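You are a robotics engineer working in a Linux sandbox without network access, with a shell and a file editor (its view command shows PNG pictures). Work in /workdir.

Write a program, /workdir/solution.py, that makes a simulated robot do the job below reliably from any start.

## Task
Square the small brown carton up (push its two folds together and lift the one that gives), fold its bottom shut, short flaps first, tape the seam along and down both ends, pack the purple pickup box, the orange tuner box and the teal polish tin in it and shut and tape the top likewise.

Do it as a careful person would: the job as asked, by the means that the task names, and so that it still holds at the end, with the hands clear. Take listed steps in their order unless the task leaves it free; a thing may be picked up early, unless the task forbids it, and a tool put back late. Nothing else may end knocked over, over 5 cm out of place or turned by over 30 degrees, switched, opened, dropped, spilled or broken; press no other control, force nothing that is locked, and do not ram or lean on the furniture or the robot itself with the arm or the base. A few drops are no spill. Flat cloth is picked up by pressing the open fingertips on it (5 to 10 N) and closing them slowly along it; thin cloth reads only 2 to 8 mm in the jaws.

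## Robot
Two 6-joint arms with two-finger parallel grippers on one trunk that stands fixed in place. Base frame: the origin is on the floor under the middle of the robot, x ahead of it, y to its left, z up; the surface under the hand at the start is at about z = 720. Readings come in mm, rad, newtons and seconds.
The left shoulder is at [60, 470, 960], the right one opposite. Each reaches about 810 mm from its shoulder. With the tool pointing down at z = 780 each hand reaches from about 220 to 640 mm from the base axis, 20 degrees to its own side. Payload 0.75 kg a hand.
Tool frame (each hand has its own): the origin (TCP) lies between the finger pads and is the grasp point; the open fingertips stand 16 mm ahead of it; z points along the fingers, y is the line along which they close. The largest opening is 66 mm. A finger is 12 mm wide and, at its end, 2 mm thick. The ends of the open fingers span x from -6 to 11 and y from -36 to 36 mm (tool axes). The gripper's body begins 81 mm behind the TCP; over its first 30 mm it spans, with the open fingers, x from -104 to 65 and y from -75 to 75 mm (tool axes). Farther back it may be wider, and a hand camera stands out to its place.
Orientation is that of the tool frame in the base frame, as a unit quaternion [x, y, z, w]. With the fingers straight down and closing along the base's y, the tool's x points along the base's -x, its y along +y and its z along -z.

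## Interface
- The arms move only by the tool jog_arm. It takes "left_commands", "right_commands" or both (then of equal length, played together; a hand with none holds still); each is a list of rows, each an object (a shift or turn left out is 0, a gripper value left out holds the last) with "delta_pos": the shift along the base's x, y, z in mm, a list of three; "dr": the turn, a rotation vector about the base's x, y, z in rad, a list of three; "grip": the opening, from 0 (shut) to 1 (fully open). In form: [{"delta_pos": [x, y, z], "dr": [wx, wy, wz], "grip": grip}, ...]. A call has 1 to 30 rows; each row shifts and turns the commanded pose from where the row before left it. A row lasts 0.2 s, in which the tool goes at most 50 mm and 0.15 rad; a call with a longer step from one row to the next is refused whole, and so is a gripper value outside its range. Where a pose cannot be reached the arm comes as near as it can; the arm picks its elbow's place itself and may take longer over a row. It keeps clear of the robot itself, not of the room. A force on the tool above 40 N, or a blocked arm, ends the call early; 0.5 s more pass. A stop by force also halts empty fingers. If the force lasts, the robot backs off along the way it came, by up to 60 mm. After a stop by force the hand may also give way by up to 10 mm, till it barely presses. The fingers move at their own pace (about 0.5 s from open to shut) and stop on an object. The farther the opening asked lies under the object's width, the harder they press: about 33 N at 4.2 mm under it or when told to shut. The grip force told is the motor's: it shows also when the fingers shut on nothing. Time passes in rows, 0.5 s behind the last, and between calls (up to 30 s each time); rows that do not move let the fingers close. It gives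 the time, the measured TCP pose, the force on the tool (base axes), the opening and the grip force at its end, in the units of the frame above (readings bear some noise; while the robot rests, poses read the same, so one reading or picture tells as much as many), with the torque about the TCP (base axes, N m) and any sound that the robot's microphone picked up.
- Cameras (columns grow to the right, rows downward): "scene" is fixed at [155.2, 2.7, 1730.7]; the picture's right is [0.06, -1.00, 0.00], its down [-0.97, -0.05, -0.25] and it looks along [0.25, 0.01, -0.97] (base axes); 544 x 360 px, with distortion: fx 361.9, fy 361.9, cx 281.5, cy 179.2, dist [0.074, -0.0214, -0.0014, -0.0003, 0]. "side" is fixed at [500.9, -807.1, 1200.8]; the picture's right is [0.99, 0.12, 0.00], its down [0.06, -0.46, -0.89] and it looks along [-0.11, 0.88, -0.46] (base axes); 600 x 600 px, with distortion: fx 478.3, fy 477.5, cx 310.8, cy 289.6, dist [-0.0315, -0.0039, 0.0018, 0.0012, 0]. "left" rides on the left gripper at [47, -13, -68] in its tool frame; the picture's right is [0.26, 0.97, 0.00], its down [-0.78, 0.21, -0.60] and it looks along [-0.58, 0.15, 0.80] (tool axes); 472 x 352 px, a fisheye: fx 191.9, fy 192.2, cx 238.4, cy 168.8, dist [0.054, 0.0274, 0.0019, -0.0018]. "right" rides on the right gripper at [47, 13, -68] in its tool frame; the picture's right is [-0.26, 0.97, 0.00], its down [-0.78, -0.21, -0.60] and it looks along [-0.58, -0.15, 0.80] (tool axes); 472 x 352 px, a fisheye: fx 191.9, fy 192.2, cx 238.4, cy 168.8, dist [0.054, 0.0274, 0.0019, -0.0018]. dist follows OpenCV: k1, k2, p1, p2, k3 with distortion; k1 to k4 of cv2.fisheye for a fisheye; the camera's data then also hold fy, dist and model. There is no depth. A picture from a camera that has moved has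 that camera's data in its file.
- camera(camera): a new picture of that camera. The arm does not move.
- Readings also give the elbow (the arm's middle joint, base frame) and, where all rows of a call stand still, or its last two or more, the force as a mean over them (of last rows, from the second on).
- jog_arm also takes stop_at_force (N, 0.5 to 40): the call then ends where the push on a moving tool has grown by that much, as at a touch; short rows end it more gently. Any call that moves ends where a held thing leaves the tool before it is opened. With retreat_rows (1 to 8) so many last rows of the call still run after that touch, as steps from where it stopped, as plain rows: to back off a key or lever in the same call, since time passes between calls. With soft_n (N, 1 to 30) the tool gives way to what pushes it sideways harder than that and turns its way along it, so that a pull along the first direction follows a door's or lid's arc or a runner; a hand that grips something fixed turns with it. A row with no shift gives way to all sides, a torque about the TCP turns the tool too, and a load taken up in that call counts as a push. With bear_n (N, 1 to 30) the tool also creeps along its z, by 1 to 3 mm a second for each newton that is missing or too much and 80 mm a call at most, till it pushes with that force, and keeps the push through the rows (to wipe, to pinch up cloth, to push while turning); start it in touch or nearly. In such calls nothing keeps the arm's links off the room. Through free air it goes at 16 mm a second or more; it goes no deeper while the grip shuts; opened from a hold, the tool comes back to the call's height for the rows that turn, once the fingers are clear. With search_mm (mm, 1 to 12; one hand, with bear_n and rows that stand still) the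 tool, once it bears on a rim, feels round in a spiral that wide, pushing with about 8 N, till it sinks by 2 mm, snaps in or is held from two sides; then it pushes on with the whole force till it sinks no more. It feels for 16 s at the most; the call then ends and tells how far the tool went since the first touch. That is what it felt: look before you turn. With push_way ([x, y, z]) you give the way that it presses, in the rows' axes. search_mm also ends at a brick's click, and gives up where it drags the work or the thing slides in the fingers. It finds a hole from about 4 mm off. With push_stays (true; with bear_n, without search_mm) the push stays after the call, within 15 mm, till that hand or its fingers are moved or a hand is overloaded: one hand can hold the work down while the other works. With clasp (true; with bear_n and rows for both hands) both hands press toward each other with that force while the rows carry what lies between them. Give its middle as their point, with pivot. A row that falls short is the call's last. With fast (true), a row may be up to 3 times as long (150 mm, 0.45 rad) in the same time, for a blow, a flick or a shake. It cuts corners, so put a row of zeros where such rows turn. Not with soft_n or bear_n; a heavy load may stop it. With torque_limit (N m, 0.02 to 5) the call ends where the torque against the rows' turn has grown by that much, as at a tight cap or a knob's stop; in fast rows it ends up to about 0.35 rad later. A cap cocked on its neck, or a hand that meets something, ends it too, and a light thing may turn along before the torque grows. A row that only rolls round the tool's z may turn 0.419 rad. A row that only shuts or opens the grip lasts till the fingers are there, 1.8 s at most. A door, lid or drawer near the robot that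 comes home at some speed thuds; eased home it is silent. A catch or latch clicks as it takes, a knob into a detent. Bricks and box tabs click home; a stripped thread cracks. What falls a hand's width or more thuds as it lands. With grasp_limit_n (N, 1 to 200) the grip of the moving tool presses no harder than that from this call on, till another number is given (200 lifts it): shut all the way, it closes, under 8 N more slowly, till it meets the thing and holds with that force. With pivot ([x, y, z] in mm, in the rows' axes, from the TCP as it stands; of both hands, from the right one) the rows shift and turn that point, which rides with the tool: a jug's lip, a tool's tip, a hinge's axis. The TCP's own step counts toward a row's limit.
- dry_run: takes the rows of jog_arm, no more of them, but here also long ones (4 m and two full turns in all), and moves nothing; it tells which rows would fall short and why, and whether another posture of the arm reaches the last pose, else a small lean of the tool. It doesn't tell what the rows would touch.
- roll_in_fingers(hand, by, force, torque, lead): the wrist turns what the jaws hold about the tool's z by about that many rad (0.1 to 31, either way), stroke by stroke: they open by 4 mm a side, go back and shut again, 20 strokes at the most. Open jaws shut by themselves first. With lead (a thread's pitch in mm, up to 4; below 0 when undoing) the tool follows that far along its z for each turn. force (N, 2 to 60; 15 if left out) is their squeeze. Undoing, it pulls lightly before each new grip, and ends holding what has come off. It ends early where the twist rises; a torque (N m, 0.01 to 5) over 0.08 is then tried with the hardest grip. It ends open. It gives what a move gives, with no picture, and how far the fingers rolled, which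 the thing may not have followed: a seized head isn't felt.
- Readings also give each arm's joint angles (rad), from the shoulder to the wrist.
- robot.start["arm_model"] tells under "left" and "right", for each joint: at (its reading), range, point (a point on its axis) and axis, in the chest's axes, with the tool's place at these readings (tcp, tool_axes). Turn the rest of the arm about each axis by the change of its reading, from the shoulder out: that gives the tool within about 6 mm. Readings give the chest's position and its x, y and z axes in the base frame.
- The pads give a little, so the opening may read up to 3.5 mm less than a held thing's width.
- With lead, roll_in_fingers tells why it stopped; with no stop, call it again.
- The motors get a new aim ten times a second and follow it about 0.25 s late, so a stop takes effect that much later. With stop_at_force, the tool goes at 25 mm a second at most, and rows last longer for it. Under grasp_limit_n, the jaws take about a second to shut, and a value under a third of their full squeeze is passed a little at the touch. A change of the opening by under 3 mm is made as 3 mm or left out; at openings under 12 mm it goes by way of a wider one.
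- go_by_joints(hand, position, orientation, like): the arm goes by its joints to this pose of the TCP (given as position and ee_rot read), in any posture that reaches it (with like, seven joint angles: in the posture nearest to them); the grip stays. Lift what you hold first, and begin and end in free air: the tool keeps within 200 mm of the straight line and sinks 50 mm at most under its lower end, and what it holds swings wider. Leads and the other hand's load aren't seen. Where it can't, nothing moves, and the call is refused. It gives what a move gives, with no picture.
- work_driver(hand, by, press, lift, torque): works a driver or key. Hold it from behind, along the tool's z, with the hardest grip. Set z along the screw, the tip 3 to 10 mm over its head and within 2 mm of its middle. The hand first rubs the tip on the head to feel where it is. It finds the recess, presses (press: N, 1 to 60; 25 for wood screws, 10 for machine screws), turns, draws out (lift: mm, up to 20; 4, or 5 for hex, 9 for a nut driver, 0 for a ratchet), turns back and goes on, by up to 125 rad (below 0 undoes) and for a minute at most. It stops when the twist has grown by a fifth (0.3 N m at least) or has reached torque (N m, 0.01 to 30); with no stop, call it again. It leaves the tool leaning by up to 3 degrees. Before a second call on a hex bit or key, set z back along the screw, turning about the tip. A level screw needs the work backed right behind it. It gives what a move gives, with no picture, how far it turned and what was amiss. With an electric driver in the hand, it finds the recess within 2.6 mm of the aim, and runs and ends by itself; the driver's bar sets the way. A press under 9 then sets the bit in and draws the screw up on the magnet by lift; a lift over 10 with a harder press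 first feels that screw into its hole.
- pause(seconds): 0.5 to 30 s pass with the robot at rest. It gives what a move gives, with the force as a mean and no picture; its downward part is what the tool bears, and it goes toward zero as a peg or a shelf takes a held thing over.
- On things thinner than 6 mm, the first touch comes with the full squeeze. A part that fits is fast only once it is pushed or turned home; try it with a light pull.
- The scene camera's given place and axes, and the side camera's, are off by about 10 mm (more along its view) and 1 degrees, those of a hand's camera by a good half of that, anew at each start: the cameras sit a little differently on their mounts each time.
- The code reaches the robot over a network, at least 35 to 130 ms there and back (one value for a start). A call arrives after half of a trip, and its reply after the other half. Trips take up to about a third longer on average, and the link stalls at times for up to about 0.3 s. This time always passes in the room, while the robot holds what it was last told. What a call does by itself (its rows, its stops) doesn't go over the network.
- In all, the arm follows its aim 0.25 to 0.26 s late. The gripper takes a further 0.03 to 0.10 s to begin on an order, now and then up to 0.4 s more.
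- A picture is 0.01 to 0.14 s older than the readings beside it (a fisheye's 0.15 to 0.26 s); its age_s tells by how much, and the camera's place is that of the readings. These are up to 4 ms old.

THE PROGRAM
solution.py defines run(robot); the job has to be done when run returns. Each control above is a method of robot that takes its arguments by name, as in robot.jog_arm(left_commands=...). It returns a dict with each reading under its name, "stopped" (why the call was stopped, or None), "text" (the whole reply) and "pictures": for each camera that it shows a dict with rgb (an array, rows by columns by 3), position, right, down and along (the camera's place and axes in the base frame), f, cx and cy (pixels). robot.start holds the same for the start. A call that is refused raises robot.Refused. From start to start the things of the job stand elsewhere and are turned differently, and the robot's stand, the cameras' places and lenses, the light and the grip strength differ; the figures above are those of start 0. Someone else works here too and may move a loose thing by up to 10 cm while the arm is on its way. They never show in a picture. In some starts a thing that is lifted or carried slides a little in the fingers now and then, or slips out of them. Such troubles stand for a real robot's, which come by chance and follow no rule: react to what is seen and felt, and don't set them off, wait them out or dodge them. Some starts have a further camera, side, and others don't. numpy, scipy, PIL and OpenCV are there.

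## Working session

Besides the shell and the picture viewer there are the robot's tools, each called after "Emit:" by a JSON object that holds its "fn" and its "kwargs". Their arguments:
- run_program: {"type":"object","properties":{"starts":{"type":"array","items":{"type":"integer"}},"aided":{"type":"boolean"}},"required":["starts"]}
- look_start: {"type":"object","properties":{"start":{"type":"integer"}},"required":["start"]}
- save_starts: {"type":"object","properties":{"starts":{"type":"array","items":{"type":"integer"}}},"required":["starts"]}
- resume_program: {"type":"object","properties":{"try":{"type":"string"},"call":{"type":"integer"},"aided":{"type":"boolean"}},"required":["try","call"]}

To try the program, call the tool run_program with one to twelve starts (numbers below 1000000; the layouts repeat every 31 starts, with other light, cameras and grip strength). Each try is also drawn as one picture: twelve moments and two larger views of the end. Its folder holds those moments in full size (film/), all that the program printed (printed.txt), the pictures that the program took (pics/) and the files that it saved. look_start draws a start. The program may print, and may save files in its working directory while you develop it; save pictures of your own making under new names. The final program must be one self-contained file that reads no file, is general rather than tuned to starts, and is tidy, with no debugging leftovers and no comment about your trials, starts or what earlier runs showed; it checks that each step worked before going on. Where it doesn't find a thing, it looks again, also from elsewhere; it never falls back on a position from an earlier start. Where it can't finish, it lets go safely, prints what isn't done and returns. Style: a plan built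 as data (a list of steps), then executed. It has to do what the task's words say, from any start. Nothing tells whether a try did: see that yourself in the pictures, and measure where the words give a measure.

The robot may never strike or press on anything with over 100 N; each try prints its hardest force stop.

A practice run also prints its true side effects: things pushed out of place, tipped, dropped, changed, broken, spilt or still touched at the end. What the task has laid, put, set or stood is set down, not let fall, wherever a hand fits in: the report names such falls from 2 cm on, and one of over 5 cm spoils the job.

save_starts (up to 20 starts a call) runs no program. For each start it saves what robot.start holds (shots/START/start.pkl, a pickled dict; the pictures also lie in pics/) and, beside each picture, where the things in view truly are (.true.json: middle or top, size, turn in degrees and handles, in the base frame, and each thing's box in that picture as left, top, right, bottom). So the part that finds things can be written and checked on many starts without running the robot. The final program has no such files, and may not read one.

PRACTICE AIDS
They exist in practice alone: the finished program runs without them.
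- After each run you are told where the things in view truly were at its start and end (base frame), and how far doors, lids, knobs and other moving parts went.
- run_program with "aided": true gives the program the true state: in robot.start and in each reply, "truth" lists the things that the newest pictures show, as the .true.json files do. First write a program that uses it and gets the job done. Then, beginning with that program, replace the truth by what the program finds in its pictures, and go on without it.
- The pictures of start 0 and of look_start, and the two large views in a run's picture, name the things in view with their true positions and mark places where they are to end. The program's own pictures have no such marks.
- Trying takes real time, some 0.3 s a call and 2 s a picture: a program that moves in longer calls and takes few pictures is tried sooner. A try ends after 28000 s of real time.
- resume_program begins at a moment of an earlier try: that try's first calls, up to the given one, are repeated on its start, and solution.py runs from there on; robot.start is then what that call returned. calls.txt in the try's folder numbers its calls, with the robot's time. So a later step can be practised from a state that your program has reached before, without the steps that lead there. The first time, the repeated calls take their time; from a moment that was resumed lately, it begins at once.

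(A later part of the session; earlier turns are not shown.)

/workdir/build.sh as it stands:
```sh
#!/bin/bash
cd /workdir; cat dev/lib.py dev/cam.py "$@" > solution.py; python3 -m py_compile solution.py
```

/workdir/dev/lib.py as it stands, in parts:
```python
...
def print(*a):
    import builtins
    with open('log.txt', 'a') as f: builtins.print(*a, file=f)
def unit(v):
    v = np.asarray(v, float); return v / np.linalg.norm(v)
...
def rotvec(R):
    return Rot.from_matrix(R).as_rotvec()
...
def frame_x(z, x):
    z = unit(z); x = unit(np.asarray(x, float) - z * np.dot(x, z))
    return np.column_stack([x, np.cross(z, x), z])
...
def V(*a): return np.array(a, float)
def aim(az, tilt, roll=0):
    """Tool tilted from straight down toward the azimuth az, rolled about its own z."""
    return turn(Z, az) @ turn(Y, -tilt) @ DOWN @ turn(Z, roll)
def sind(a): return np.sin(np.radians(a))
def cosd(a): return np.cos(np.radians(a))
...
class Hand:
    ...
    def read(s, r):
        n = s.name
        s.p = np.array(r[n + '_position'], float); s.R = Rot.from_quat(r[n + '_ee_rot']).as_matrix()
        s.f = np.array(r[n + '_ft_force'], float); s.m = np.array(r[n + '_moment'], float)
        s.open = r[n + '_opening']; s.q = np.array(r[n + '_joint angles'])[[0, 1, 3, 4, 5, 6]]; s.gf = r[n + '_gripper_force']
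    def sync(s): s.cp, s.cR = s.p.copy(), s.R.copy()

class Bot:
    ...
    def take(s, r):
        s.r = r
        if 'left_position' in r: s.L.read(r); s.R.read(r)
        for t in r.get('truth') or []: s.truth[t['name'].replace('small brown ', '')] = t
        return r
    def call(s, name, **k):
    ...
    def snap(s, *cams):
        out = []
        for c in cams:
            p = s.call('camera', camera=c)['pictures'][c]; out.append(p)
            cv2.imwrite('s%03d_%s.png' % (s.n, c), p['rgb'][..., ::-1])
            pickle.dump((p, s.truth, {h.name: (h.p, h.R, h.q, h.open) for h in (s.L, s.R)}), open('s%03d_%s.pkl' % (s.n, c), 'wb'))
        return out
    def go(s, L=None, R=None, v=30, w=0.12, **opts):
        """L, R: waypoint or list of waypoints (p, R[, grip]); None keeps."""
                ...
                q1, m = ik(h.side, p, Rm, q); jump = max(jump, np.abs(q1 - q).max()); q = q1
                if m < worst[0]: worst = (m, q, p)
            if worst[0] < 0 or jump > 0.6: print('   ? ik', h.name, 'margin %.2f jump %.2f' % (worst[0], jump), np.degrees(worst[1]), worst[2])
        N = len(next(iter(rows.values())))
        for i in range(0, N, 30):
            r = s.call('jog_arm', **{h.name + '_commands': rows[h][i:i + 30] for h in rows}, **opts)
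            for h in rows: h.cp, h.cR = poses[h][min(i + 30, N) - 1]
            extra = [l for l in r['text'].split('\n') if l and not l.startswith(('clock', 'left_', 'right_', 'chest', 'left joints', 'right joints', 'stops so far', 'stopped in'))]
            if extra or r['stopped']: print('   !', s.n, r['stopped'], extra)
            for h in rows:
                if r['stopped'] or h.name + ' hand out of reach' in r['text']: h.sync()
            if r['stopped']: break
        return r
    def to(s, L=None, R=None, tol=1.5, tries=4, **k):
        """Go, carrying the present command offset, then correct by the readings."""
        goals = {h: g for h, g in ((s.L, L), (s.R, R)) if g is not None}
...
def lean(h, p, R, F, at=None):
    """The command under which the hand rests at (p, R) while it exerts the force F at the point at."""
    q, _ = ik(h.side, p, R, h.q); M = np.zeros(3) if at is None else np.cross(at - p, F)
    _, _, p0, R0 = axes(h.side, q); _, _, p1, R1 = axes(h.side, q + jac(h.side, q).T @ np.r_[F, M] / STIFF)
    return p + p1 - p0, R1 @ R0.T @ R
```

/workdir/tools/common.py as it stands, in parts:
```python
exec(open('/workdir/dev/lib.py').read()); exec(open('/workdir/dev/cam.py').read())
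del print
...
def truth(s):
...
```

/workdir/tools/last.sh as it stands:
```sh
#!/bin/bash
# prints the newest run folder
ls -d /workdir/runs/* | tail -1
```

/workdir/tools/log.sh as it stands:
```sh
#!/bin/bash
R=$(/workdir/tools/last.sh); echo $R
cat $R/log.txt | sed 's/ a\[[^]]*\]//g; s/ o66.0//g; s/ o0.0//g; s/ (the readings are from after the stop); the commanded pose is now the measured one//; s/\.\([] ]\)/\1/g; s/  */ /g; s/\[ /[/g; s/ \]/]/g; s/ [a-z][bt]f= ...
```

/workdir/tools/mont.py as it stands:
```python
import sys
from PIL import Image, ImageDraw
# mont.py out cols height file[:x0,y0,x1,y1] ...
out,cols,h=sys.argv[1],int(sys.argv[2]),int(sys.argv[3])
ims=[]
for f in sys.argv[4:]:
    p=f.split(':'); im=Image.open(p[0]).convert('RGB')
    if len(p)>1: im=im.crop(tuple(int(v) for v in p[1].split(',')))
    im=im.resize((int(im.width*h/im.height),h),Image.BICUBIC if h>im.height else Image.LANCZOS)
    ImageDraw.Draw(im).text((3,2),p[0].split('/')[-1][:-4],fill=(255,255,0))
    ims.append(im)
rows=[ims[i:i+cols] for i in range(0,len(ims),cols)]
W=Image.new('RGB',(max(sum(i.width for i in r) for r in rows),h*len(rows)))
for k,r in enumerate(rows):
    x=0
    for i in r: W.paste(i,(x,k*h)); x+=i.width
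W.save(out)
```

View /workdir/view/layouts.png

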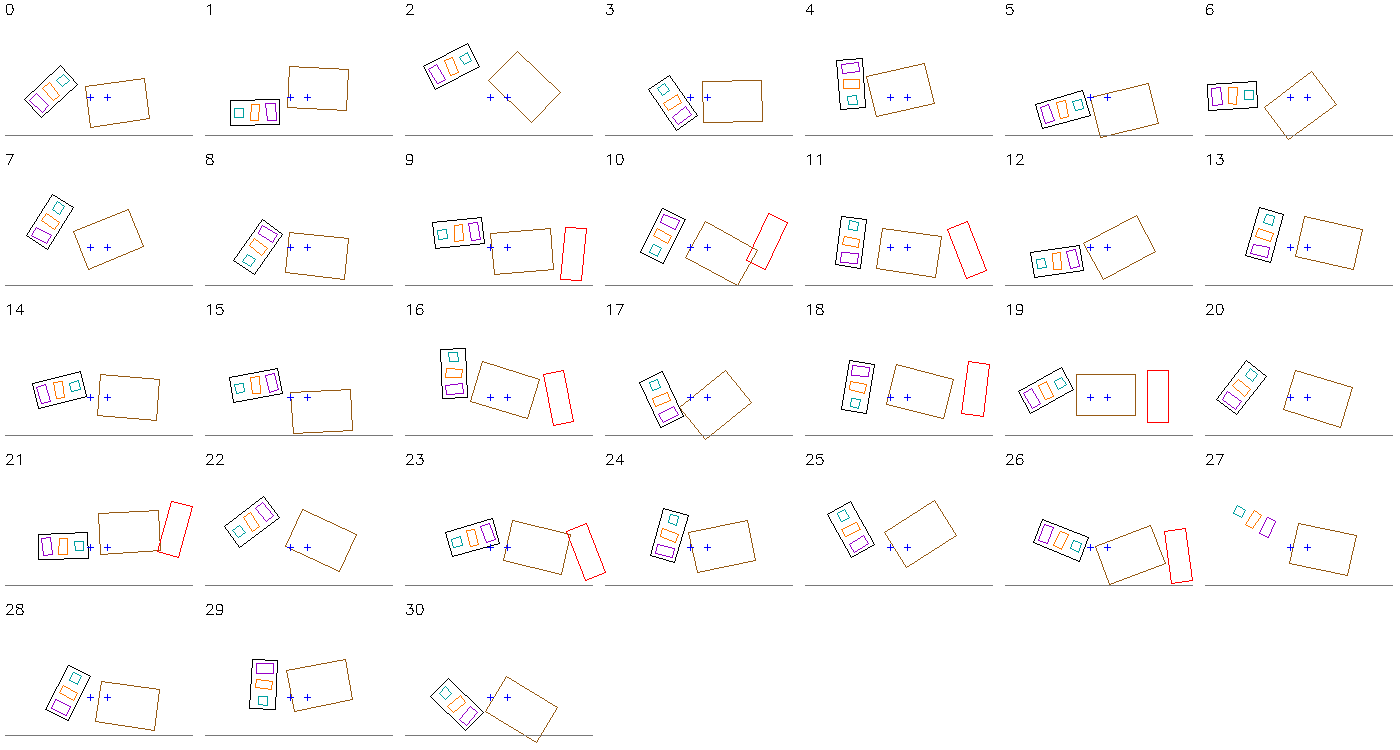

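```bash
cd /workdir
python3 - <<'EOF'
s=open('/workdir/dev/lib.py').read()
s=s.replace("""        for t in r.get('truth') or []: s.truth[t['name'].replace('small brown ', '')] = t
""","""        for t in r.get('truth') or []: s.truth[t['name'].replace('small brown ', '')] = dict(t, n=s.n)
""")
s=s.replace("""                if r['stopped'] or h.name + ' hand out of reach' in r['text']: h.sync()
""","""                if r['stopped'] or h.name + ' hand out of reach' in r['text']: h.sync()
                elif 'bear_n' in opts:
                    way = unit(opts['push_way']) if 'push_way' in opts else h.R[:, 2]
                    h.cp = h.cp + way * ((lean(h, h.p, h.R, -h.f)[0] - h.cp) @ way)
""")
s=s.replace("""if extra or r['stopped']: print('   !', s.n, r['stopped'], extra)""","""if extra or r['stopped'] and 'as was asked' not in r['stopped']: print('   !', s.n, r['stopped'], extra)""")
open('/workdir/dev/lib.py','w').write(s)
EOF
cat > dev/model.py <<'EOF'
LONG, SHORT, DEEP, FLAP, CARD = 210.0, 140.0, 101.0, 70.0, 3.5
TABLE = 720.0
def heading(az): return V(cosd(az), sind(az), 0)
def azimuth(v): return np.degrees(np.arctan2(v[1], v[0]))
class Carton:
    """Middle c; axes R (along the front wall, front to back, to the bottom end); th, the angle at its folds."""
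    def __init__(s, c, R, th): s.c, s.R, s.th = np.array(c, float), R, th
    @property
    def g(s): return s.R @ V(cosd(s.th), sind(s.th), 0)
    def at(s, i, j, k=0): return s.c + s.R[:, 0] * i * LONG / 2 + s.g * j * SHORT / 2 + s.R[:, 2] * k
    def __repr__(s): return 'Carton(%s d%.0f e3%s th%.1f)' % (s.c.round(), azimuth(s.R[:, 0]), (s.R[:, 2] * 100).round(), s.th)
EOF
cat >> dev/aid.py <<'EOF'
def true_carton(b):
    T = {k[7:]: t for k, t in b.truth.items() if k.startswith('carton ') and 'pivot' in t}
    n = max(t.get('n', 0) for t in T.values()); T = {k: t for k, t in T.items() if t.get('n', 0) == n}
    th = [180 - t['now'] if k == 'back wall' else t['now'] for k, t in T.items() if k.endswith('wall')]
    m = Carton(V(0, 0, 0), np.eye(3), th[0] if th else b.mem.get('th', 90)); b.mem['th'] = m.th; A, B = [], []; g = m.g; o = np.cross(g, Z)
    for k, t in T.items():
        w = k.split()
        if w[1] == 'wall': p, ax = m.at(*{'right': (1, -1), 'back': (1, 1), 'left': (-1, 1)}[w[0]]), Z
        else:
            e = 1 if w[1] == 'bottom' else -1
            p, ax = {'front': (m.at(0, -1, e * 50.5) - Y * 1.7, -X), 'back': (m.at(0, 1, e * 50.5) + Y * 1.7, X), 'right': (m.at(1, 0, e * 47) + o * 1.7, -g), 'left': (m.at(-1, 0, e * 47) - o * 1.7, g)}[w[0]]; ax = ax * e
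        A += [p - ax * 30, p + ax * 30]; B += [V(*t['pivot']) - V(*t['axis']) * 30, V(*t['pivot']) + V(*t['axis']) * 30]
    A, B = np.array(A), np.array(B); R = Rot.align_vectors(B - B.mean(0), A - A.mean(0))[0].as_matrix()
    return Carton(B.mean(0) - R @ A.mean(0), R, m.th)
def flaps(b): return ' '.join(''.join(w[0] if w != 'back' else 'k' for w in k.split()[1:3]) + '=%.0f' % t['now'] for k, t in sorted(b.truth.items()) if k.endswith('flap') and abs(t['now']) > 1)
def sh(b, tag='', hands='lr'):
    print(b.n, tag, ' | '.join('%s p%s e%s f%s o%.0f' % (h.name[0], h.p.round(), (h.p - h.cp).round(), h.f.round(), h.open) for h in (b.L, b.R) if h.name[0] in hands), true_carton(b), flaps(b))
EOF
cat > dev/steps.py <<'EOF'
LOW, HIGH, MID = V(9, 0, 16), V(-4, 0, 16), V(2.5, 0, 16)
def tip(p, R, at=LOW, grip=None): return (p - R @ at, R, grip)
def touch_down(b, h, way=-Z, far=25, force=4):
    return b.go(**{h.name[0].upper(): (h.cp + way * far, None)}, v=2, stop_at_force=force)['stopped']

def slide_flat(b, m, fold, yaw):
    L, R = b.L, b.R; a0 = m.at(-1, -1); a0[2] = TABLE; y0 = azimuth(m.R[:, 0])
    def poses(f, z):
        az = y0 + f * (yaw - y0); a = a0 + (fold - a0) * f + Z * z
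        return dict(L=tip(a + heading(az) * 45, aim(az, 30), grip=1), R=tip(a + heading(az) * 270, aim(az + 180, 15), grip=1))
    b.go(**poses(0, 120)); b.go(**poses(0, 28), v=20); b.to(**poses(0, 24), v=5, tol=2.5, tries=2)
    touch_down(b, R); touch_down(b, L); sh(b, 'on flat')
    p0 = poses(0, 0); off = {k: h.p - p0[k][0] for k, h in (('L', L), ('R', R))}
    path = [poses(f, 0) for f in np.linspace(0, 1, 5)]
    b.go(**{k: [lean(h, p[k][0] + off[k], p[k][1], -Z * 7) for p in path] for k, h in (('L', L), ('R', R))}, v=8, w=0.04); sh(b, 'slid')
    b.go(L=(L.p + Z * 50, None), R=(R.p + Z * 50, None)); sh(b, 'up')

def open_tube(b, m):
    L, R = b.L, b.R; d = m.R[:, 0] * V(1, 1, 0); az = azimuth(d); a = m.at(-1, -1); a[2] = TABLE
    RL, RR = aim(az, 33), aim(az + 180, 25)
    def both(z): return dict(L=tip(a - d * 17 + Z * z, RL, grip=0.8), R=tip(a + d * 367 + Z * z, RR, grip=0.8))
    b.go(**both(60)); b.go(**both(18), v=15); b.to(**both(10), v=5, tol=1.5, tries=3)
    touch_down(b, R); touch_down(b, L); l0, zr = L.p.copy(), R.p[2]
    def stop(F): return lean(L, l0, RL, d * F * 0.8 - Z * 4)
    b.go(R=(R.cp + Z * 5, None), L=stop(0), v=2)
    b.go(R=(R.cp - d * 50, None), v=3, stop_at_force=6); sh(b, 'meet')
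    r0 = R.p.copy(); r0[2] = zr + 2; hinge = r0 + RR @ HIGH - SHORT * (d * cosd(2) + Z * sind(2))
    def fold(th, F):
        Rm = aim(az + 180, np.interp(th, (45, 90), (25, 52))); p = hinge + SHORT * (d * cosd(th) + Z * sind(th))
        return lean(R, p - Rm @ HIGH, Rm, unit(hinge - d * LONG - p) * F)
    def sweep(angles, forces): b.go(R=[fold(t, F) for t, F in zip(angles, forces)], L=[stop(F) for F in forces], v=8); sh(b, 'th%d' % angles[-1])
    sweep([2, 2], [12, 25]); sweep([8, 14], [25, 25]); sweep([20, 30, 40], [15, 8, 5])
    sweep(range(45, 101, 5), [5] * 12)
    sweep(range(95, 49, -5), [3, 3, 2, 2, 1, 1, 0, 0, 0, 0])
    b.go(R=(R.cp + d * 50, None), L=(L.cp + Z * 6 - d * 8, None)); b.go(L=(L.cp + Z * 150 - d * 40, None)); sh(b, 'open')

def held_by(h, m0, p0, R0):
    """The hand's pose that brings the carton, taken at m0 from (p0, R0), to the middle c and the axes R."""
    return lambda c, R: (c + R @ m0.R.T @ (p0 - m0.c), R @ m0.R.T @ R0)

def stand_up(b, m, spot, yaw):
    h = b.R; e3 = m.R[:, 2]; g = m.g; z = -unit(e3 + g * 0.9); Rg = frame_x(z, -Z + e3); Rg = frame_x(z, unit(e3 - g / 0.9))
    p = m.at(1, -0.15, 47 + FLAP - 25)
    b.go(R=[(h.cp + Z * 60, None), (p - z * 90 + Z * 40, Rg, 0.6), (p - z * 70, Rg)]); b.to(R=(p, Rg), v=10, tol=2, tries=2); sh(b, 'at flap', 'r')
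    b.go(R=(None, None, 0)); sh(b, 'pinched', 'r'); b.snap('side')
    pose = held_by(h, m, h.p, h.R); up = np.column_stack([heading(yaw), heading(yaw + 90), Z]); rv = rotvec(up @ m.R.T)
    end = V(*spot, TABLE + 121); way = [pose(m.c + Z * 50, m.R)]
    for f in np.linspace(0, 1, 7)[1:]:
        c = m.c + (end - m.c) * f; c[2] = TABLE + 165; way.append(pose(c, Rot.from_rotvec(rv * f).as_matrix() @ m.R))
    b.go(R=way[:1], v=15); sh(b, 'lifted', 'r')
    b.go(R=way[1:], v=25, w=0.08); sh(b, 'turned', 'r'); b.snap('side')
    b.to(R=pose(end + Z * 15, up), v=8, tol=2, tries=2); sh(b, 'low', 'r')
    b.to(R=pose(end, up), v=4, tol=2, tries=2); sh(b, 'down', 'r')
    b.go(R=(None, None, 0.5)); b.go(R=(h.cp - h.R[:, 2] * 80, None), v=15); sh(b, 'free', 'r')
EOF
cat > dev/e.py <<'EOF'
def main(b):
    slide_flat(b, true_carton(b), V(385,-30,720), -78)
    open_tube(b, true_carton(b))
    stand_up(b, true_carton(b), (400,-140), -95)
    b.snap('side','scene')
EOF
cat > b.sh <<'EOF'
#!/bin/bash
/workdir/build.sh dev/model.py dev/aid.py dev/steps.py dev/e.py
EOF
chmod +x b.sh; ./b.sh; python3 - <<'EOF'
exec(open('/workdir/tools/common.py').read()); exec(open('/workdir/dev/model.py').read()); exec(open('/workdir/dev/aid.py').read())
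class B: mem={}
b=B(); b.truth=truth(8); print(true_carton(b), true_carton(b).at(-1,-1))
EOF
```

```text
Carton([ 350. -158.  726.] d-96 e3[-99.  11.  -0.] th2.0) [368.2  16.  723.8]
```

Emit:
{"fn": "run_program", "kwargs": {"starts": [8], "aided": true}}

```text
start 8: the program ran to its end; ended at 75 s after 39 calls; force stops 2, the hardest at 45 N; side effects: none; picture: runs/018_start8/film.png
truly, at the start (base frame, mm): small brown carton middle [357.0, -88.0, 722.0], turned -96.0 degrees; purple pickup box middle [477.0, 131.0, 749.0], turned -122.0 degrees; small brown carton inside top [313.0, -84.0, 793.0], turned -96.0 degrees; orange tuner box middle [399.0, 186.0, 751.0], turned -129.0 degrees; teal polish tin middle [322.0, 241.0, 754.0], turned -125.0 degrees; order board middle [399.0, 186.0, 724.0], turned -125.0 degrees; small brown carton left wall middle [361.0, -53.0, 728.0], turned to 2.0 degrees (shut 90.0, open 0.0); small brown carton left bottom flap middle [279.0, -45.0, 728.0], turned to 0.0 degrees (shut 90.0, open 0.0); small brown carton front bottom flap middle [271.0, -79.0, 722.0], turned to 0.0 degrees (shut 90.0, open 0.0); small brown carton left top flap middle [443.0, -62.0, 728.0], turned to 0.0 degrees (shut 90.0, open 0.0); small brown carton front top flap middle [443.0, -98.0, 722.0], turned to 0.0 degrees (shut 90.0, open 0.0); small brown carton back wall middle [342.0, -227.0, 731.0], turned to 178.0 degrees (shut 90.0, open 0.0); small brown carton back bottom flap middle [256.0, -218.0, 731.0], turned to 0.0 degrees (shut 90.0, open 0.0); small brown carton back top flap middle [428.0, -237.0, 731.0], turned to 0.0 degrees (shut 90.0, open 0.0); small brown carton right wall middle [338.0,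 -263.0, 724.0], turned to 2.0 degrees (shut 90.0, open 0.0); small brown carton right bottom flap middle [256.0, -254.0, 724.0], turned to -0.0 degrees (shut 90.0, open 0.0)
truly, at the end (base frame, mm): small brown carton middle [412.0, -110.0, 722.0], turned -81.0 degrees; purple pickup box middle [477.0, 131.0, 749.0], turned -122.0 degrees; small brown carton inside top [368.0, -118.0, 793.0], turned -81.0 degrees; orange tuner box middle [399.0, 186.0, 751.0], turned -129.0 degrees; teal polish tin middle [322.0, 241.0, 754.0], turned -125.0 degrees; small brown carton left wall middle [406.0, -76.0, 728.0], turned to 2.0 degrees (shut 90.0, open 0.0); small brown carton left bottom flap middle [325.0, -89.0, 728.0], turned to 0.1 degrees (shut 90.0, open 0.0); order board middle [399.0, 186.0, 724.0], turned -125.0 degrees; small brown carton left top flap middle [487.0, -62.0, 728.0], turned to 0.1 degrees (shut 90.0, open 0.0); small brown carton front bottom flap middle [326.0, -125.0, 722.0], turned to 0.0 degrees (shut 90.0, open 0.0); small brown carton front top flap middle [497.0, -96.0, 722.0], turned to 0.0 degrees (shut 90.0, open 0.0); small brown carton right wall middle [440.0, -283.0, 724.0], turned to 2.0 degrees (shut 90.0, open 0.0); small brown carton back wall middle [434.0, -249.0, 731.0], turned to 178.0 degrees (shut 90.0, open 0.0); small brown carton right top flap middle [522.0, -270.0, 724.0], turned to 0.1 degrees (shut 90.0, open 0.0); red tape gun middle [375.0, -534.0, 749.0], turned -18.0 degrees; small brown carton right bottom flap middle [359.0, -297.0, 724.0], turned to 0.1 degrees (shut 90.0, open 0.0)
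truly, parts that move: small brown carton left wall turns from 90 (shut) to 0 (open) degrees: 2 at the start, 2 to 2.1 on the way, 2 at the end; small brown carton left bottom flap turns from 90 (shut) to 0 (open) degrees: 0 at the start, 0 to 0.1 on the way, 0.1 at the end; small brown carton front bottom flap turns from 90 (shut) to 0 (open) degrees: 0 at the start, 0 to 0 on the way, 0 at the end; small brown carton left top flap turns from 90 (shut) to 0 (open) degrees: 0 at the start, 0 to 0.1 on the way, 0.1 at the end; small brown carton front top flap turns from 90 (shut) to 0 (open) degrees: 0 at the start, 0 to 0 on the way, 0 at the end; small brown carton back wall turns from 90 (shut) to 0 (open) degrees: 178 at the start, 177.9 to 178 on the way, 178 at the end; small brown carton back bottom flap turns from 90 (shut) to 0 (open) degrees: 0 at the start, 0 to 0.3 on the way, 0.3 at the end; small brown carton back top flap turns from 90 (shut) to 0 (open) degrees: 0 at the start, 0 to 0.3 on the way, 0.3 at the end
```

```bash
cd /workdir && tools/log.sh
```

```text
/workdir/runs/018_start8

6 on flat l p[362 -26 755] e[0 0 0] f[-1 -0 1] o66 | r p[338 -249 746] e[0 0 0] f[-1 0 4] o66 Carton([350 -158 727] d-96 e3[-99 11 -0] th2.0) 
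7 slid l p[388 -66 749] e[-0 -2 9] f[-4 5 7] o66 | r p[431 -286 747] e[-3 8 7] f[-7 -1 15] o66 Carton([413 -194 726] d-80 e3[-99 -17 -0] th2.0) 
8 up l p[385 -62 782] e[-3 4 -17] f[0 -1 -1] o66 | r p[427 -286 788] e[-4 -1 -9] f[2 1 -2] o66 Carton([413 -193 726] d-80 e3[-98 -18 -0] th2.0) 
17 meet l p[380 -2 740] e[4 -2 7] f[-0 1 -0] o53 | r p[444 -362 737] e[0 0 0] f[-0 0 -0] o53 Carton([412 -184 726] d-82 e3[-99 -14 0] th2.0) 
18 th2 l p[381 -6 743] e[25 27 -9] f[-5 22 5] o53 | r p[443 -360 737] e[20 -57 -4] f[4 -26 -0] o53 Carton([412 -183 726] d-82 e3[-99 -14 -0] th2.0) 
 ! 19 stopped in row 1 (right hand): the arm was blocked (hand on something outside); the commanded pose is now the measured one []
19 th14 l p[382 -5 743] e[0 0 0] f[-0 1 0] o53 | r p[443 -360 738] e[0 0 0] f[-1 -1 0] o53 Carton([412 -183 726] d-82 e3[-99 -14 -0] th2.0) 
20 th40 l p[382 -4 743] e[9 3 6] f[-3 9 12] o53 | r p[444 -351 816] e[10 -33 -7] f[2 -12 1] o53 Carton([413 -176 765] d-82 e3[-99 -14 -0] th2.1) 
 ! 21 stopped in row 13 (right hand): the arm was blocked (hand on something outside); the commanded pose is now the measured one []
21 th100 l p[390 5 743] e[0 0 0] f[0 -1 0] o53 | r p[450 -333 856] e[0 0 0] f[-1 -1 0] o53 Carton([422 -169 760] d-81 e3[-99 -15 -0] th2.1) 
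23 th50 l p[382 -4 743] e[5 -4 10] f[-1 2 7] o53 | r p[432 -313 834] e[-4 0 -6] f[-0 0 -1] o53 Carton([423 -179 726] d-81 e3[-99 -16 -0] th2.0) 
25 open l p[369 41 883] e[1 -6 -6] f[2 -2 -2] o53 | r p[444 -363 839] e[-0 -0 -2] f[-2 -1 0] o53 Carton([423 -179 726] d-81 e3[-99 -16 -0] th2.0) 
 ? ik right margin -0.18 jump 0.10 [-13.4 77 140.7 111.3 104.1 -126.2] [303.8 -342.3 727.4]
 ! 26 stopped in row 22 (right hand): the force on the tool passed its limit at 40 N ["right hand out of reach, approached as far as the arm can: row 21 (row 21: the arm would meet the robot's body; short by 10.0 mm and 0.122 rad)", 'the right wrist leant on something, up to 5 N']
 ? ik right margin -0.09 jump 0.06 [9.2 71.9 135.7 134.9 108.8 -110.6] [347.6 -287.7 725.8]
 ! 27 stopped in row 4 (right hand): the force on the tool passed its limit at 45 N ['the right wrist leant on something, up to 6 N']
27 at flap r p[329 -368 802] e[0 0 0] f[0 2 -0] o40 Carton([423 -180 726] d-81 e3[-99 -16 0] th2.0) 
28 pinched r p[329 -368 802] e[-0 0 0] f[0 -0 0] o0 Carton([423 -180 726] d-81 e3[-99 -16 0] th2.0) 
30 lifted r p[331 -368 849] e[2 -0 -2] f[0 -0 -4] o0 Carton([423 -180 726] d-81 e3[-99 -16 0] th2.0) 
31 turned r p[458 -319 1004] e[-2 -3 -4] f[-4 -0 -1] o0 Carton([423 -179 726] d-81 e3[-99 -16 -0] th2.0) 
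34 low r p[461 -317 979] e[1 -3 0] f[0 -0 1] o0 Carton([423 -179 726] d-81 e3[-99 -16 -0] th2.0) 
35 down r p[460 -316 964] e[-1 0 -0] f[1 -1 2] o0 Carton([423 -179 726] d-81 e3[-99 -16 -0] th2.0) 
37 free r p[455 -374 1007] e[-1 -0 -13] f[1 1 -2] o33 Carton([423 -179 726] d-81 e3[-99 -16 -0] th2.0) 
```

```bash
cd /workdir
cat > dev/e.py <<'EOF'
RESUME=(18,8)
def trial(b, tl, rl, tr, rr, dz):
    m=true_carton(b); L, R = b.L, b.R; d = m.R[:, 0] * V(1, 1, 0); az = azimuth(d); a = m.at(-1, -1); a[2] = TABLE
    RL, RR = aim(az, tl, rl), aim(az + 180, tr, rr)
    def both(z): return dict(L=tip(a - d * 15 + Z * z, RL, MID if rl else LOW, 0 if rl else 0.8), R=tip(a + d * 365 + Z * z, RR, MID if rr else LOW, 0 if rr else 0.8))
    b.go(**both(45)); b.go(**both(18), v=15); b.to(**both(10), v=5, tol=1.5, tries=2)
    touch_down(b, R); touch_down(b, L); l0, r0 = L.p.copy(), R.p.copy()
    def stop(F): return lean(L, l0, RL, d * F * 0.8 - Z * 4)
    b.go(R=(R.cp + Z * (3+dz), None), L=stop(0), v=2)
    for k in range(3):
        b.go(R=(R.cp - d*2 + Z * (r0[2]+dz-R.p[2]), None), v=2)
    b.go(R=(R.cp - d * 50, None), v=3, stop_at_force=6)
    got=R.p[2]-r0[2]; r0 = R.p.copy(); log=[]
    b.go(R=lean(R,r0,RR,-d*8),L=stop(8),v=5)
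    for F in range(8,25,2):
        b.go(R=lean(R,r0+Z*22,RR,-d*F),L=stop(F),v=5); m=true_carton(b); log.append('%.0f:%.1f/%.1f'%(R.f@d,m.th,np.degrees(m.R[2,0])))
        if m.th>4: break
    print((tl,rl,tr,rr,dz),'dz %.1f'%got,'lz %.1f'%(L.p[2]-l0[2]),' '.join(log))
    b.go(R=[lean(R,r0+Z*22,RR,-d*6),lean(R,r0,RR,-d*4),(r0+d*15+Z*3,RR)],L=[stop(6),stop(4),stop(0)],v=6)
    b.go(R=(R.p+Z*40,None),L=(L.p+Z*40,None))
def main(b):
    for cfg in ((33,0,25,0,2),(21,0,25,0,2),(21,0,25,0,5),(21,0,10,0,1),(25,90,25,0,5),(12,0,25,0,5),(21,0,40,0,1),(33,0,25,0,5),(21,0,25,0,0)):
        trial(b,*cfg)
EOF
./b.sh
```

```text
(no output)
```

Emit:
{"fn": "resume_program", "kwargs": {"try": "runs/018_start8", "call": 8, "aided": true}}

```text
start 8: the program ran to its end; ended at 302 s after 196 calls; force stops 0; side effects: none; picture: runs/019_start8/film.png
truly, at the start (base frame, mm): small brown carton middle [357.0, -88.0, 722.0], turned -96.0 degrees; purple pickup box middle [477.0, 131.0, 749.0], turned -122.0 degrees; small brown carton inside top [313.0, -84.0, 793.0], turned -96.0 degrees; orange tuner box middle [399.0, 186.0, 751.0], turned -129.0 degrees; teal polish tin middle [322.0, 241.0, 754.0], turned -125.0 degrees; order board middle [399.0, 186.0, 724.0], turned -125.0 degrees; small brown carton left wall middle [361.0, -53.0, 728.0], turned to 2.0 degrees (shut 90.0, open 0.0); small brown carton left bottom flap middle [279.0, -45.0, 728.0], turned to 0.0 degrees (shut 90.0, open 0.0); small brown carton front bottom flap middle [271.0, -79.0, 722.0], turned to 0.0 degrees (shut 90.0, open 0.0); small brown carton left top flap middle [443.0, -62.0, 728.0], turned to 0.0 degrees (shut 90.0, open 0.0); small brown carton front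 top flap middle [443.0, -98.0, 722.0], turned to 0.0 degrees (shut 90.0, open 0.0); small brown carton back wall middle [342.0, -227.0, 731.0], turned to 178.0 degrees (shut 90.0, open 0.0); small brown carton back bottom flap middle [256.0, -218.0, 731.0], turned to 0.0 degrees (shut 90.0, open 0.0); small brown carton back top flap middle [428.0, -237.0, 731.0], turned to 0.0 degrees (shut 90.0, open 0.0); small brown carton right wall middle [338.0, -263.0, 724.0], turned to 2.0 degrees (shut 90.0, open 0.0); small brown carton right bottom flap middle [256.0, -254.0, 724.0], turned to -0.0 degrees (shut 90.0, open 0.0)
truly, at the end (base frame, mm): small brown carton middle [395.0, -127.0, 722.0], turned -79.0 degrees; purple pickup box middle [477.0, 131.0, 749.0], turned -122.0 degrees; small brown carton inside top [351.0, -135.0, 793.0], turned -79.0 degrees; orange tuner box middle [399.0, 186.0, 751.0], turned -129.0 degrees; teal polish tin middle [322.0, 241.0, 754.0], turned -125.0 degrees; small brown carton left wall middle [389.0, -92.0, 728.0], turned to 2.0 degrees (shut 90.0, open 0.0); small brown carton right wall middle [428.0, -299.0, 724.0], turned to 2.0 degrees (shut 90.0, open 0.0); small brown carton left bottom flap middle [308.0, -107.0, 728.0], turned to 0.0 degrees (shut 90.0, open 0.0); small brown carton left top flap middle [470.0, -77.0, 728.0], turned to 0.0 degrees (shut 90.0, open 0.0); small brown carton right top flap middle [509.0, -283.0, 724.0], turned to 0.1 degrees (shut 90.0, open 0.0); small brown carton back wall middle [421.0, -264.0, 731.0], turned to 178.0 degrees (shut 90.0, open 0.0); small brown carton right bottom flap middle [346.0, -314.0, 724.0], turned to 0.0 degrees (shut 90.0, open 0.0); small brown carton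 front bottom flap middle [310.0, -142.0, 722.0], turned to 0.0 degrees (shut 90.0, open 0.0); small brown carton front top flap middle [480.0, -111.0, 722.0], turned to 0.3 degrees (shut 90.0, open 0.0); small brown carton back top flap middle [506.0, -248.0, 731.0], turned to 0.0 degrees (shut 90.0, open 0.0); small brown carton back bottom flap middle [336.0, -280.0, 731.0], turned to 0.0 degrees (shut 90.0, open 0.0)
truly, parts that move: small brown carton left wall turns from 90 (shut) to 0 (open) degrees: 2 at the start, 2 to 10 on the way, 2 at the end; small brown carton left bottom flap turns from 90 (shut) to 0 (open) degrees: 0 at the start, 0 to 0 on the way, 0 at the end; small brown carton front bottom flap turns from 90 (shut) to 0 (open) degrees: 0 at the start, 0 to 0 on the way, 0 at the end; small brown carton left top flap turns from 90 (shut) to 0 (open) degrees: 0 at the start, 0 to 0 on the way, 0 at the end; small brown carton front top flap turns from 90 (shut) to 0 (open) degrees: 0 at the start, 0 to 0.3 on the way, 0.3 at the end; small brown carton back wall turns from 90 (shut) to 0 (open) degrees: 178 at the start, 170 to 178 on the way, 178 at the end; small brown carton back bottom flap turns from 90 (shut) to 0 (open) degrees: 0 at the start, 0 to 0 on the way, 0 at the end; small brown carton back top flap turns from 90 (shut) to 0 (open) degrees: 0 at the start, 0 to 0 on the way, 0 at the end
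```

```bash
cd /workdir && tools/log.sh
```

```text
/workdir/runs/019_start8

(33, 0, 25, 0, 2) dz 3.1 lz 4.1 7:2.0/2.8 10:2.0/3.0 11:2.0/2.8 13:2.1/2.9 17:2.1/3.0 16:2.1/3.0 18:2.1/3.1 19:10.0/-0.1
(21, 0, 25, 0, 2) dz 2.6 lz 0.3 8:2.0/2.6 9:2.0/2.7 11:3.2/2.3 12:8.7/0.3
(21, 0, 25, 0, 5) dz 6.3 lz 11.1 1:2.0/-1.9 0:2.0/-0.0 -1:2.0/-0.0 -1:2.0/-0.0 0:2.0/-0.0 0:2.0/-0.0 0:2.0/-0.0 0:2.0/-0.0 0:2.0/-0.0
(21, 0, 10, 0, 1) dz 0.8 lz 0.3 7:2.0/2.4 10:2.0/2.3 11:2.0/2.3 14:2.0/2.4 14:2.0/2.4 17:2.0/2.4 18:2.0/2.4 21:2.0/2.4 23:2.0/2.5
(25, 90, 25, 0, 5) dz 7.2 lz 10.7 -0:2.0/-1.2 0:2.0/-1.3 -1:2.0/-1.8 -0:2.0/-1.9 1:2.0/-0.0 -0:2.0/-0.0 -0:2.0/-0.0 -1:2.0/-0.0 0:2.0/-0.0
(12, 0, 25, 0, 5) dz 4.6 lz 10.0 -0:2.0/-0.0 -0:2.0/-0.0 -0:2.0/-0.0 -0:2.0/-0.0 -0:2.0/-0.0 1:2.0/-0.0 -0:2.0/-0.0 1:2.0/-0.0 1:2.0/-0.0
(21, 0, 40, 0, 1) dz 1.1 lz 7.8 -0:2.0/-0.2 0:2.0/-0.2 -1:2.0/-0.0 0:2.0/-0.0 -0:2.0/-0.0 -1:2.0/-0.0 -0:2.0/-0.0 -0:2.0/-0.0 0:2.0/-0.0
(33, 0, 25, 0, 5) dz 4.1 lz 10.4 -0:2.0/-0.0 1:2.0/-0.0 1:2.0/-0.0 0:2.0/-0.0 -1:2.0/-0.0 1:2.0/-0.0 0:2.0/-0.0 0:2.0/-0.0 -0:2.0/-0.0
(21, 0, 25, 0, 0) dz 0.5 lz 0.3 9:2.0/2.6 9:2.0/2.6 11:2.0/2.5 13:5.6/1.2
```

```bash
cd /workdir
python3 - <<'EOF'
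s=open('/workdir/dev/steps.py').read()
i=s.index('def open_tube'); j=s.index('def held_by')
s=s[:i]+'''def open_tube(b, m):
    L, R = b.L, b.R; d = m.R[:, 0] * V(1, 1, 0); az = azimuth(d); a = m.at(-1, -1); a[2] = TABLE
    RL, RR = aim(az, 23), aim(az + 180, 24)
    def both(z): return dict(L=tip(a - d * 15 + Z * z, RL, grip=0.5), R=tip(a + d * 365 + Z * z, RR, grip=0.5))
    b.go(**both(50)); b.go(**both(18), v=15); b.to(**both(10), v=5, tol=1.5, tries=2)
    touch_down(b, R); touch_down(b, L); l0, zr = L.p + RL @ LOW, R.p[2]
    b.go(R=(R.cp + Z * 2, None), L=lean(L, L.p, RL, -Z * 4), v=2)
    b.go(R=(R.cp - d * 50, None), v=3, stop_at_force=6); sh(b, 'meet')
    r0 = R.p.copy(); r0[2] = zr + 1; hinge = r0 + RR @ HIGH - SHORT * (d * cosd(2) + Z * sind(2))
    def hands(th, F, top):
        f = np.interp(top, (40, 100), (0, 1)); shift = d * 45 * f
        Rl = aim(az, np.interp(top, (40, 75), (23, 40))); Rr = aim(az + 180, np.interp(th, (45, 90), (24, 52))); p = hinge + SHORT * (d * cosd(th) + Z * sind(th))
        return (lean(L, l0 + shift + Z * min(4, 20 * f) - Rl @ LOW, Rl, d * F * 0.8 - Z * 4 * (top <= 40)), lean(R, p + shift - Rr @ HIGH, Rr, unit(hinge - d * LONG - p) * F))
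    def sweep(angles, forces, top=0):
        l, r = zip(*[hands(t, F, max(t, top)) for t, F in zip(angles, forces)]); b.go(L=list(l), R=list(r), v=8); sh(b, 'th%d' % angles[-1])
    sweep([2, 2], [12, 20]); sweep([8, 14], [20, 20]); sweep([20, 30, 40], [14, 8, 5])
    sweep(range(45, 101, 5), [5] * 12)
    sweep(range(95, 49, -5), [3, 3, 2, 2, 1, 1, 0, 0, 0, 0], 100)
    b.go(R=(R.cp + d * 50, None), L=(L.cp + Z * 6 - d * 8, None)); b.go(L=(L.cp + Z * 150 - d * 40, None)); sh(b, 'open')

'''+s[j:]
open('/workdir/dev/steps.py','w').write(s)
EOF
cat > dev/e.py <<'EOF'
RESUME=(18,8)
def main(b):
    open_tube(b, true_carton(b))
    if true_carton(b).th<30: return
    stand_up(b, true_carton(b), (400,-140), -95)
    b.snap('side','scene')
EOF
./b.sh
```

```text
(no output)
```

Emit:
{"fn": "resume_program", "kwargs": {"try": "runs/018_start8", "call": 8, "aided": true}}

```text
start 8: the program ran to its end; ended at 45 s after 15 calls; force stops 2, the hardest at 46 N; side effects: none; picture: runs/020_start8/film.png
truly, at the start (base frame, mm): small brown carton middle [357.0, -88.0, 722.0], turned -96.0 degrees; purple pickup box middle [477.0, 131.0, 749.0], turned -122.0 degrees; small brown carton inside top [313.0, -84.0, 793.0], turned -96.0 degrees; orange tuner box middle [399.0, 186.0, 751.0], turned -129.0 degrees; teal polish tin middle [322.0, 241.0, 754.0], turned -125.0 degrees; order board middle [399.0, 186.0, 724.0], turned -125.0 degrees; small brown carton left wall middle [361.0, -53.0, 728.0], turned to 2.0 degrees (shut 90.0, open 0.0); small brown carton left bottom flap middle [279.0, -45.0, 728.0], turned to 0.0 degrees (shut 90.0, open 0.0); small brown carton front bottom flap middle [271.0, -79.0, 722.0], turned to 0.0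 degrees (shut 90.0, open 0.0); small brown carton left top flap middle [443.0, -62.0, 728.0], turned to 0.0 degrees (shut 90.0, open 0.0); small brown carton front top flap middle [443.0, -98.0, 722.0], turned to 0.0 degrees (shut 90.0, open 0.0); small brown carton back wall middle [342.0, -227.0, 731.0], turned to 178.0 degrees (shut 90.0, open 0.0); small brown carton back bottom flap middle [256.0, -218.0, 731.0], turned to 0.0 degrees (shut 90.0, open 0.0); small brown carton back top flap middle [428.0, -237.0, 731.0], turned to 0.0 degrees (shut 90.0, open 0.0); small brown carton right wall middle [338.0, -263.0, 724.0], turned to 2.0 degrees (shut 90.0, open 0.0); small brown carton right bottom flap middle [256.0, -254.0, 724.0], turned to -0.0 degrees (shut 90.0, open 0.0)
truly, at the end (base frame, mm): small brown carton middle [415.0, -105.0, 722.0], turned -81.0 degrees; purple pickup box middle [477.0, 131.0, 749.0], turned -122.0 degrees; small brown carton inside top [371.0, -112.0, 794.0], turned -81.0 degrees; orange tuner box middle [399.0, 186.0, 751.0], turned -129.0 degrees; teal polish tin middle [322.0, 241.0, 754.0], turned -125.0 degrees; small brown carton right wall middle [443.0, -278.0, 724.0], turned to 2.0 degrees (shut 90.0, open 0.0); small brown carton left wall middle [409.0, -70.0, 728.0], turned to 2.0 degrees (shut 90.0, open 0.0); small brown carton right top flap middle [524.0, -264.0, 724.0], turned to 0.0 degrees (shut 90.0, open 0.0); small brown carton back wall middle [437.0, -243.0, 731.0], turned to 178.0 degrees (shut 90.0, open 0.0); small brown carton right bottom flap middle [361.0, -291.0, 724.0], turned to 0.0 degrees (shut 90.0, open 0.0); red tape gun middle [376.0, -533.0, 749.0], turned -17.0 degrees; small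 brown carton left top flap middle [491.0, -57.0, 728.0], turned to 0.2 degrees (shut 90.0, open 0.0); small brown carton left bottom flap middle [328.0, -83.0, 728.0], turned to 0.2 degrees (shut 90.0, open 0.0); small brown carton back top flap middle [523.0, -229.0, 730.0], turned to 0.4 degrees (shut 90.0, open 0.0); small brown carton back bottom flap middle [352.0, -256.0, 730.0], turned to 0.4 degrees (shut 90.0, open 0.0); small brown carton front top flap middle [500.0, -91.0, 722.0], turned to 0.1 degrees (shut 90.0, open 0.0)
truly, parts that move: small brown carton left wall turns from 90 (shut) to 0 (open) degrees: 2 at the start, 2 to 2 on the way, 2 at the end; small brown carton left bottom flap turns from 90 (shut) to 0 (open) degrees: 0 at the start, 0 to 0.2 on the way, 0.2 at the end; small brown carton front bottom flap turns from 90 (shut) to 0 (open) degrees: 0 at the start, 0 to 0 on the way, -0 at the end; small brown carton left top flap turns from 90 (shut) to 0 (open) degrees: 0 at the start, 0 to 0.2 on the way, 0.2 at the end; small brown carton front top flap turns from 90 (shut) to 0 (open) degrees: 0 at the start, 0 to 0.1 on the way, 0.1 at the end; small brown carton back wall turns from 90 (shut) to 0 (open) degrees: 178 at the start, 178 to 178 on the way, 178 at the end; small brown carton back bottom flap turns from 90 (shut) to 0 (open) degrees: 0 at the start, 0 to 0.4 on the way, 0.4 at the end; small brown carton back top flap turns from 90 (shut) to 0 (open) degrees: 0 at the start, 0 to 0.4 on the way, 0.4 at the end
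```

```bash
cd /workdir && tools/log.sh; R=$(tools/last.sh); python3 tools/mont.py view/m.png 3 380 $(for f in $R/s*side.png; do echo $f:50,0,550,500; done)
```

```text
/workdir/runs/020_start8

16 meet l p[379 -9 740] e[1 -3 7] f[-1 4 2] o33 | r p[445 -375 737] e[0 0 0] f[-0 0 0] o33 Carton([413 -193 726] d-80 e3[-98 -18 -0] th2.0) 
17 th2 l p[378 -17 744] e[17 17 -4] f[-2 12 5] o33 | r p[442 -364 737] e[12 -37 -2] f[6 -14 -1] o33 Carton([409 -188 726] d-82 e3[-99 -14 0] th2.0) 
18 th14 l p[378 -17 745] e[17 17 -4] f[-4 14 5] o33 | r p[441 -364 763] e[13 -40 -4] f[4 -15 -2] o33 Carton([408 -186 738] d-82 e3[-99 -14 0] th2.0) 
19 th40 l p[379 -15 745] e[5 -3 9] f[-0 2 7] o33 | r p[441 -354 818] e[6 -23 -5] f[2 -9 -0] o33 Carton([408 -180 766] d-82 e3[-99 -14 -0] th2.0) 
 ! 20 stopped in row 17 (left hand): the force on the tool passed its limit at 40 N []
20 th100 l p[408 -31 761] e[0 0 0] f[0 1 2] o33 | r p[456 -326 872] e[0 0 0] f[-0 -1 -0] o33 Carton([424 -161 796] d-81 e3[-99 -16 -0] th2.0) 
 ! 21 stopped in row 9 (left hand): the force on the tool passed its limit at 46 N []
21 th50 l p[409 -33 762] e[0 0 0] f[0 0 3] o33 | r p[454 -328 870] e[0 0 0] f[-0 -1 -0] o33 Carton([424 -162 795] d-81 e3[-99 -16 -0] th2.0) 
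23 open l p[403 12 910] e[3 -2 -8] f[2 -3 -1] o33 | r p[460 -377 871] e[-2 -0 1] f[-2 1 2] o33 Carton([426 -174 726] d-81 e3[-99 -16 0] th2.0) Traceback (most recent call last):
  File "/workdir/tools/mont.py", line 7, in <module>
    p=f.split(':'); im=Image.open(p[0]).convert('RGB')
                       ~~~~~~~~~~^^^^^^
    fp = builtins.open(filename, "rb")
FileNotFoundError: [Errno 2] No such file or directory: '/workdir/runs/020_start8/s*side.png'
```

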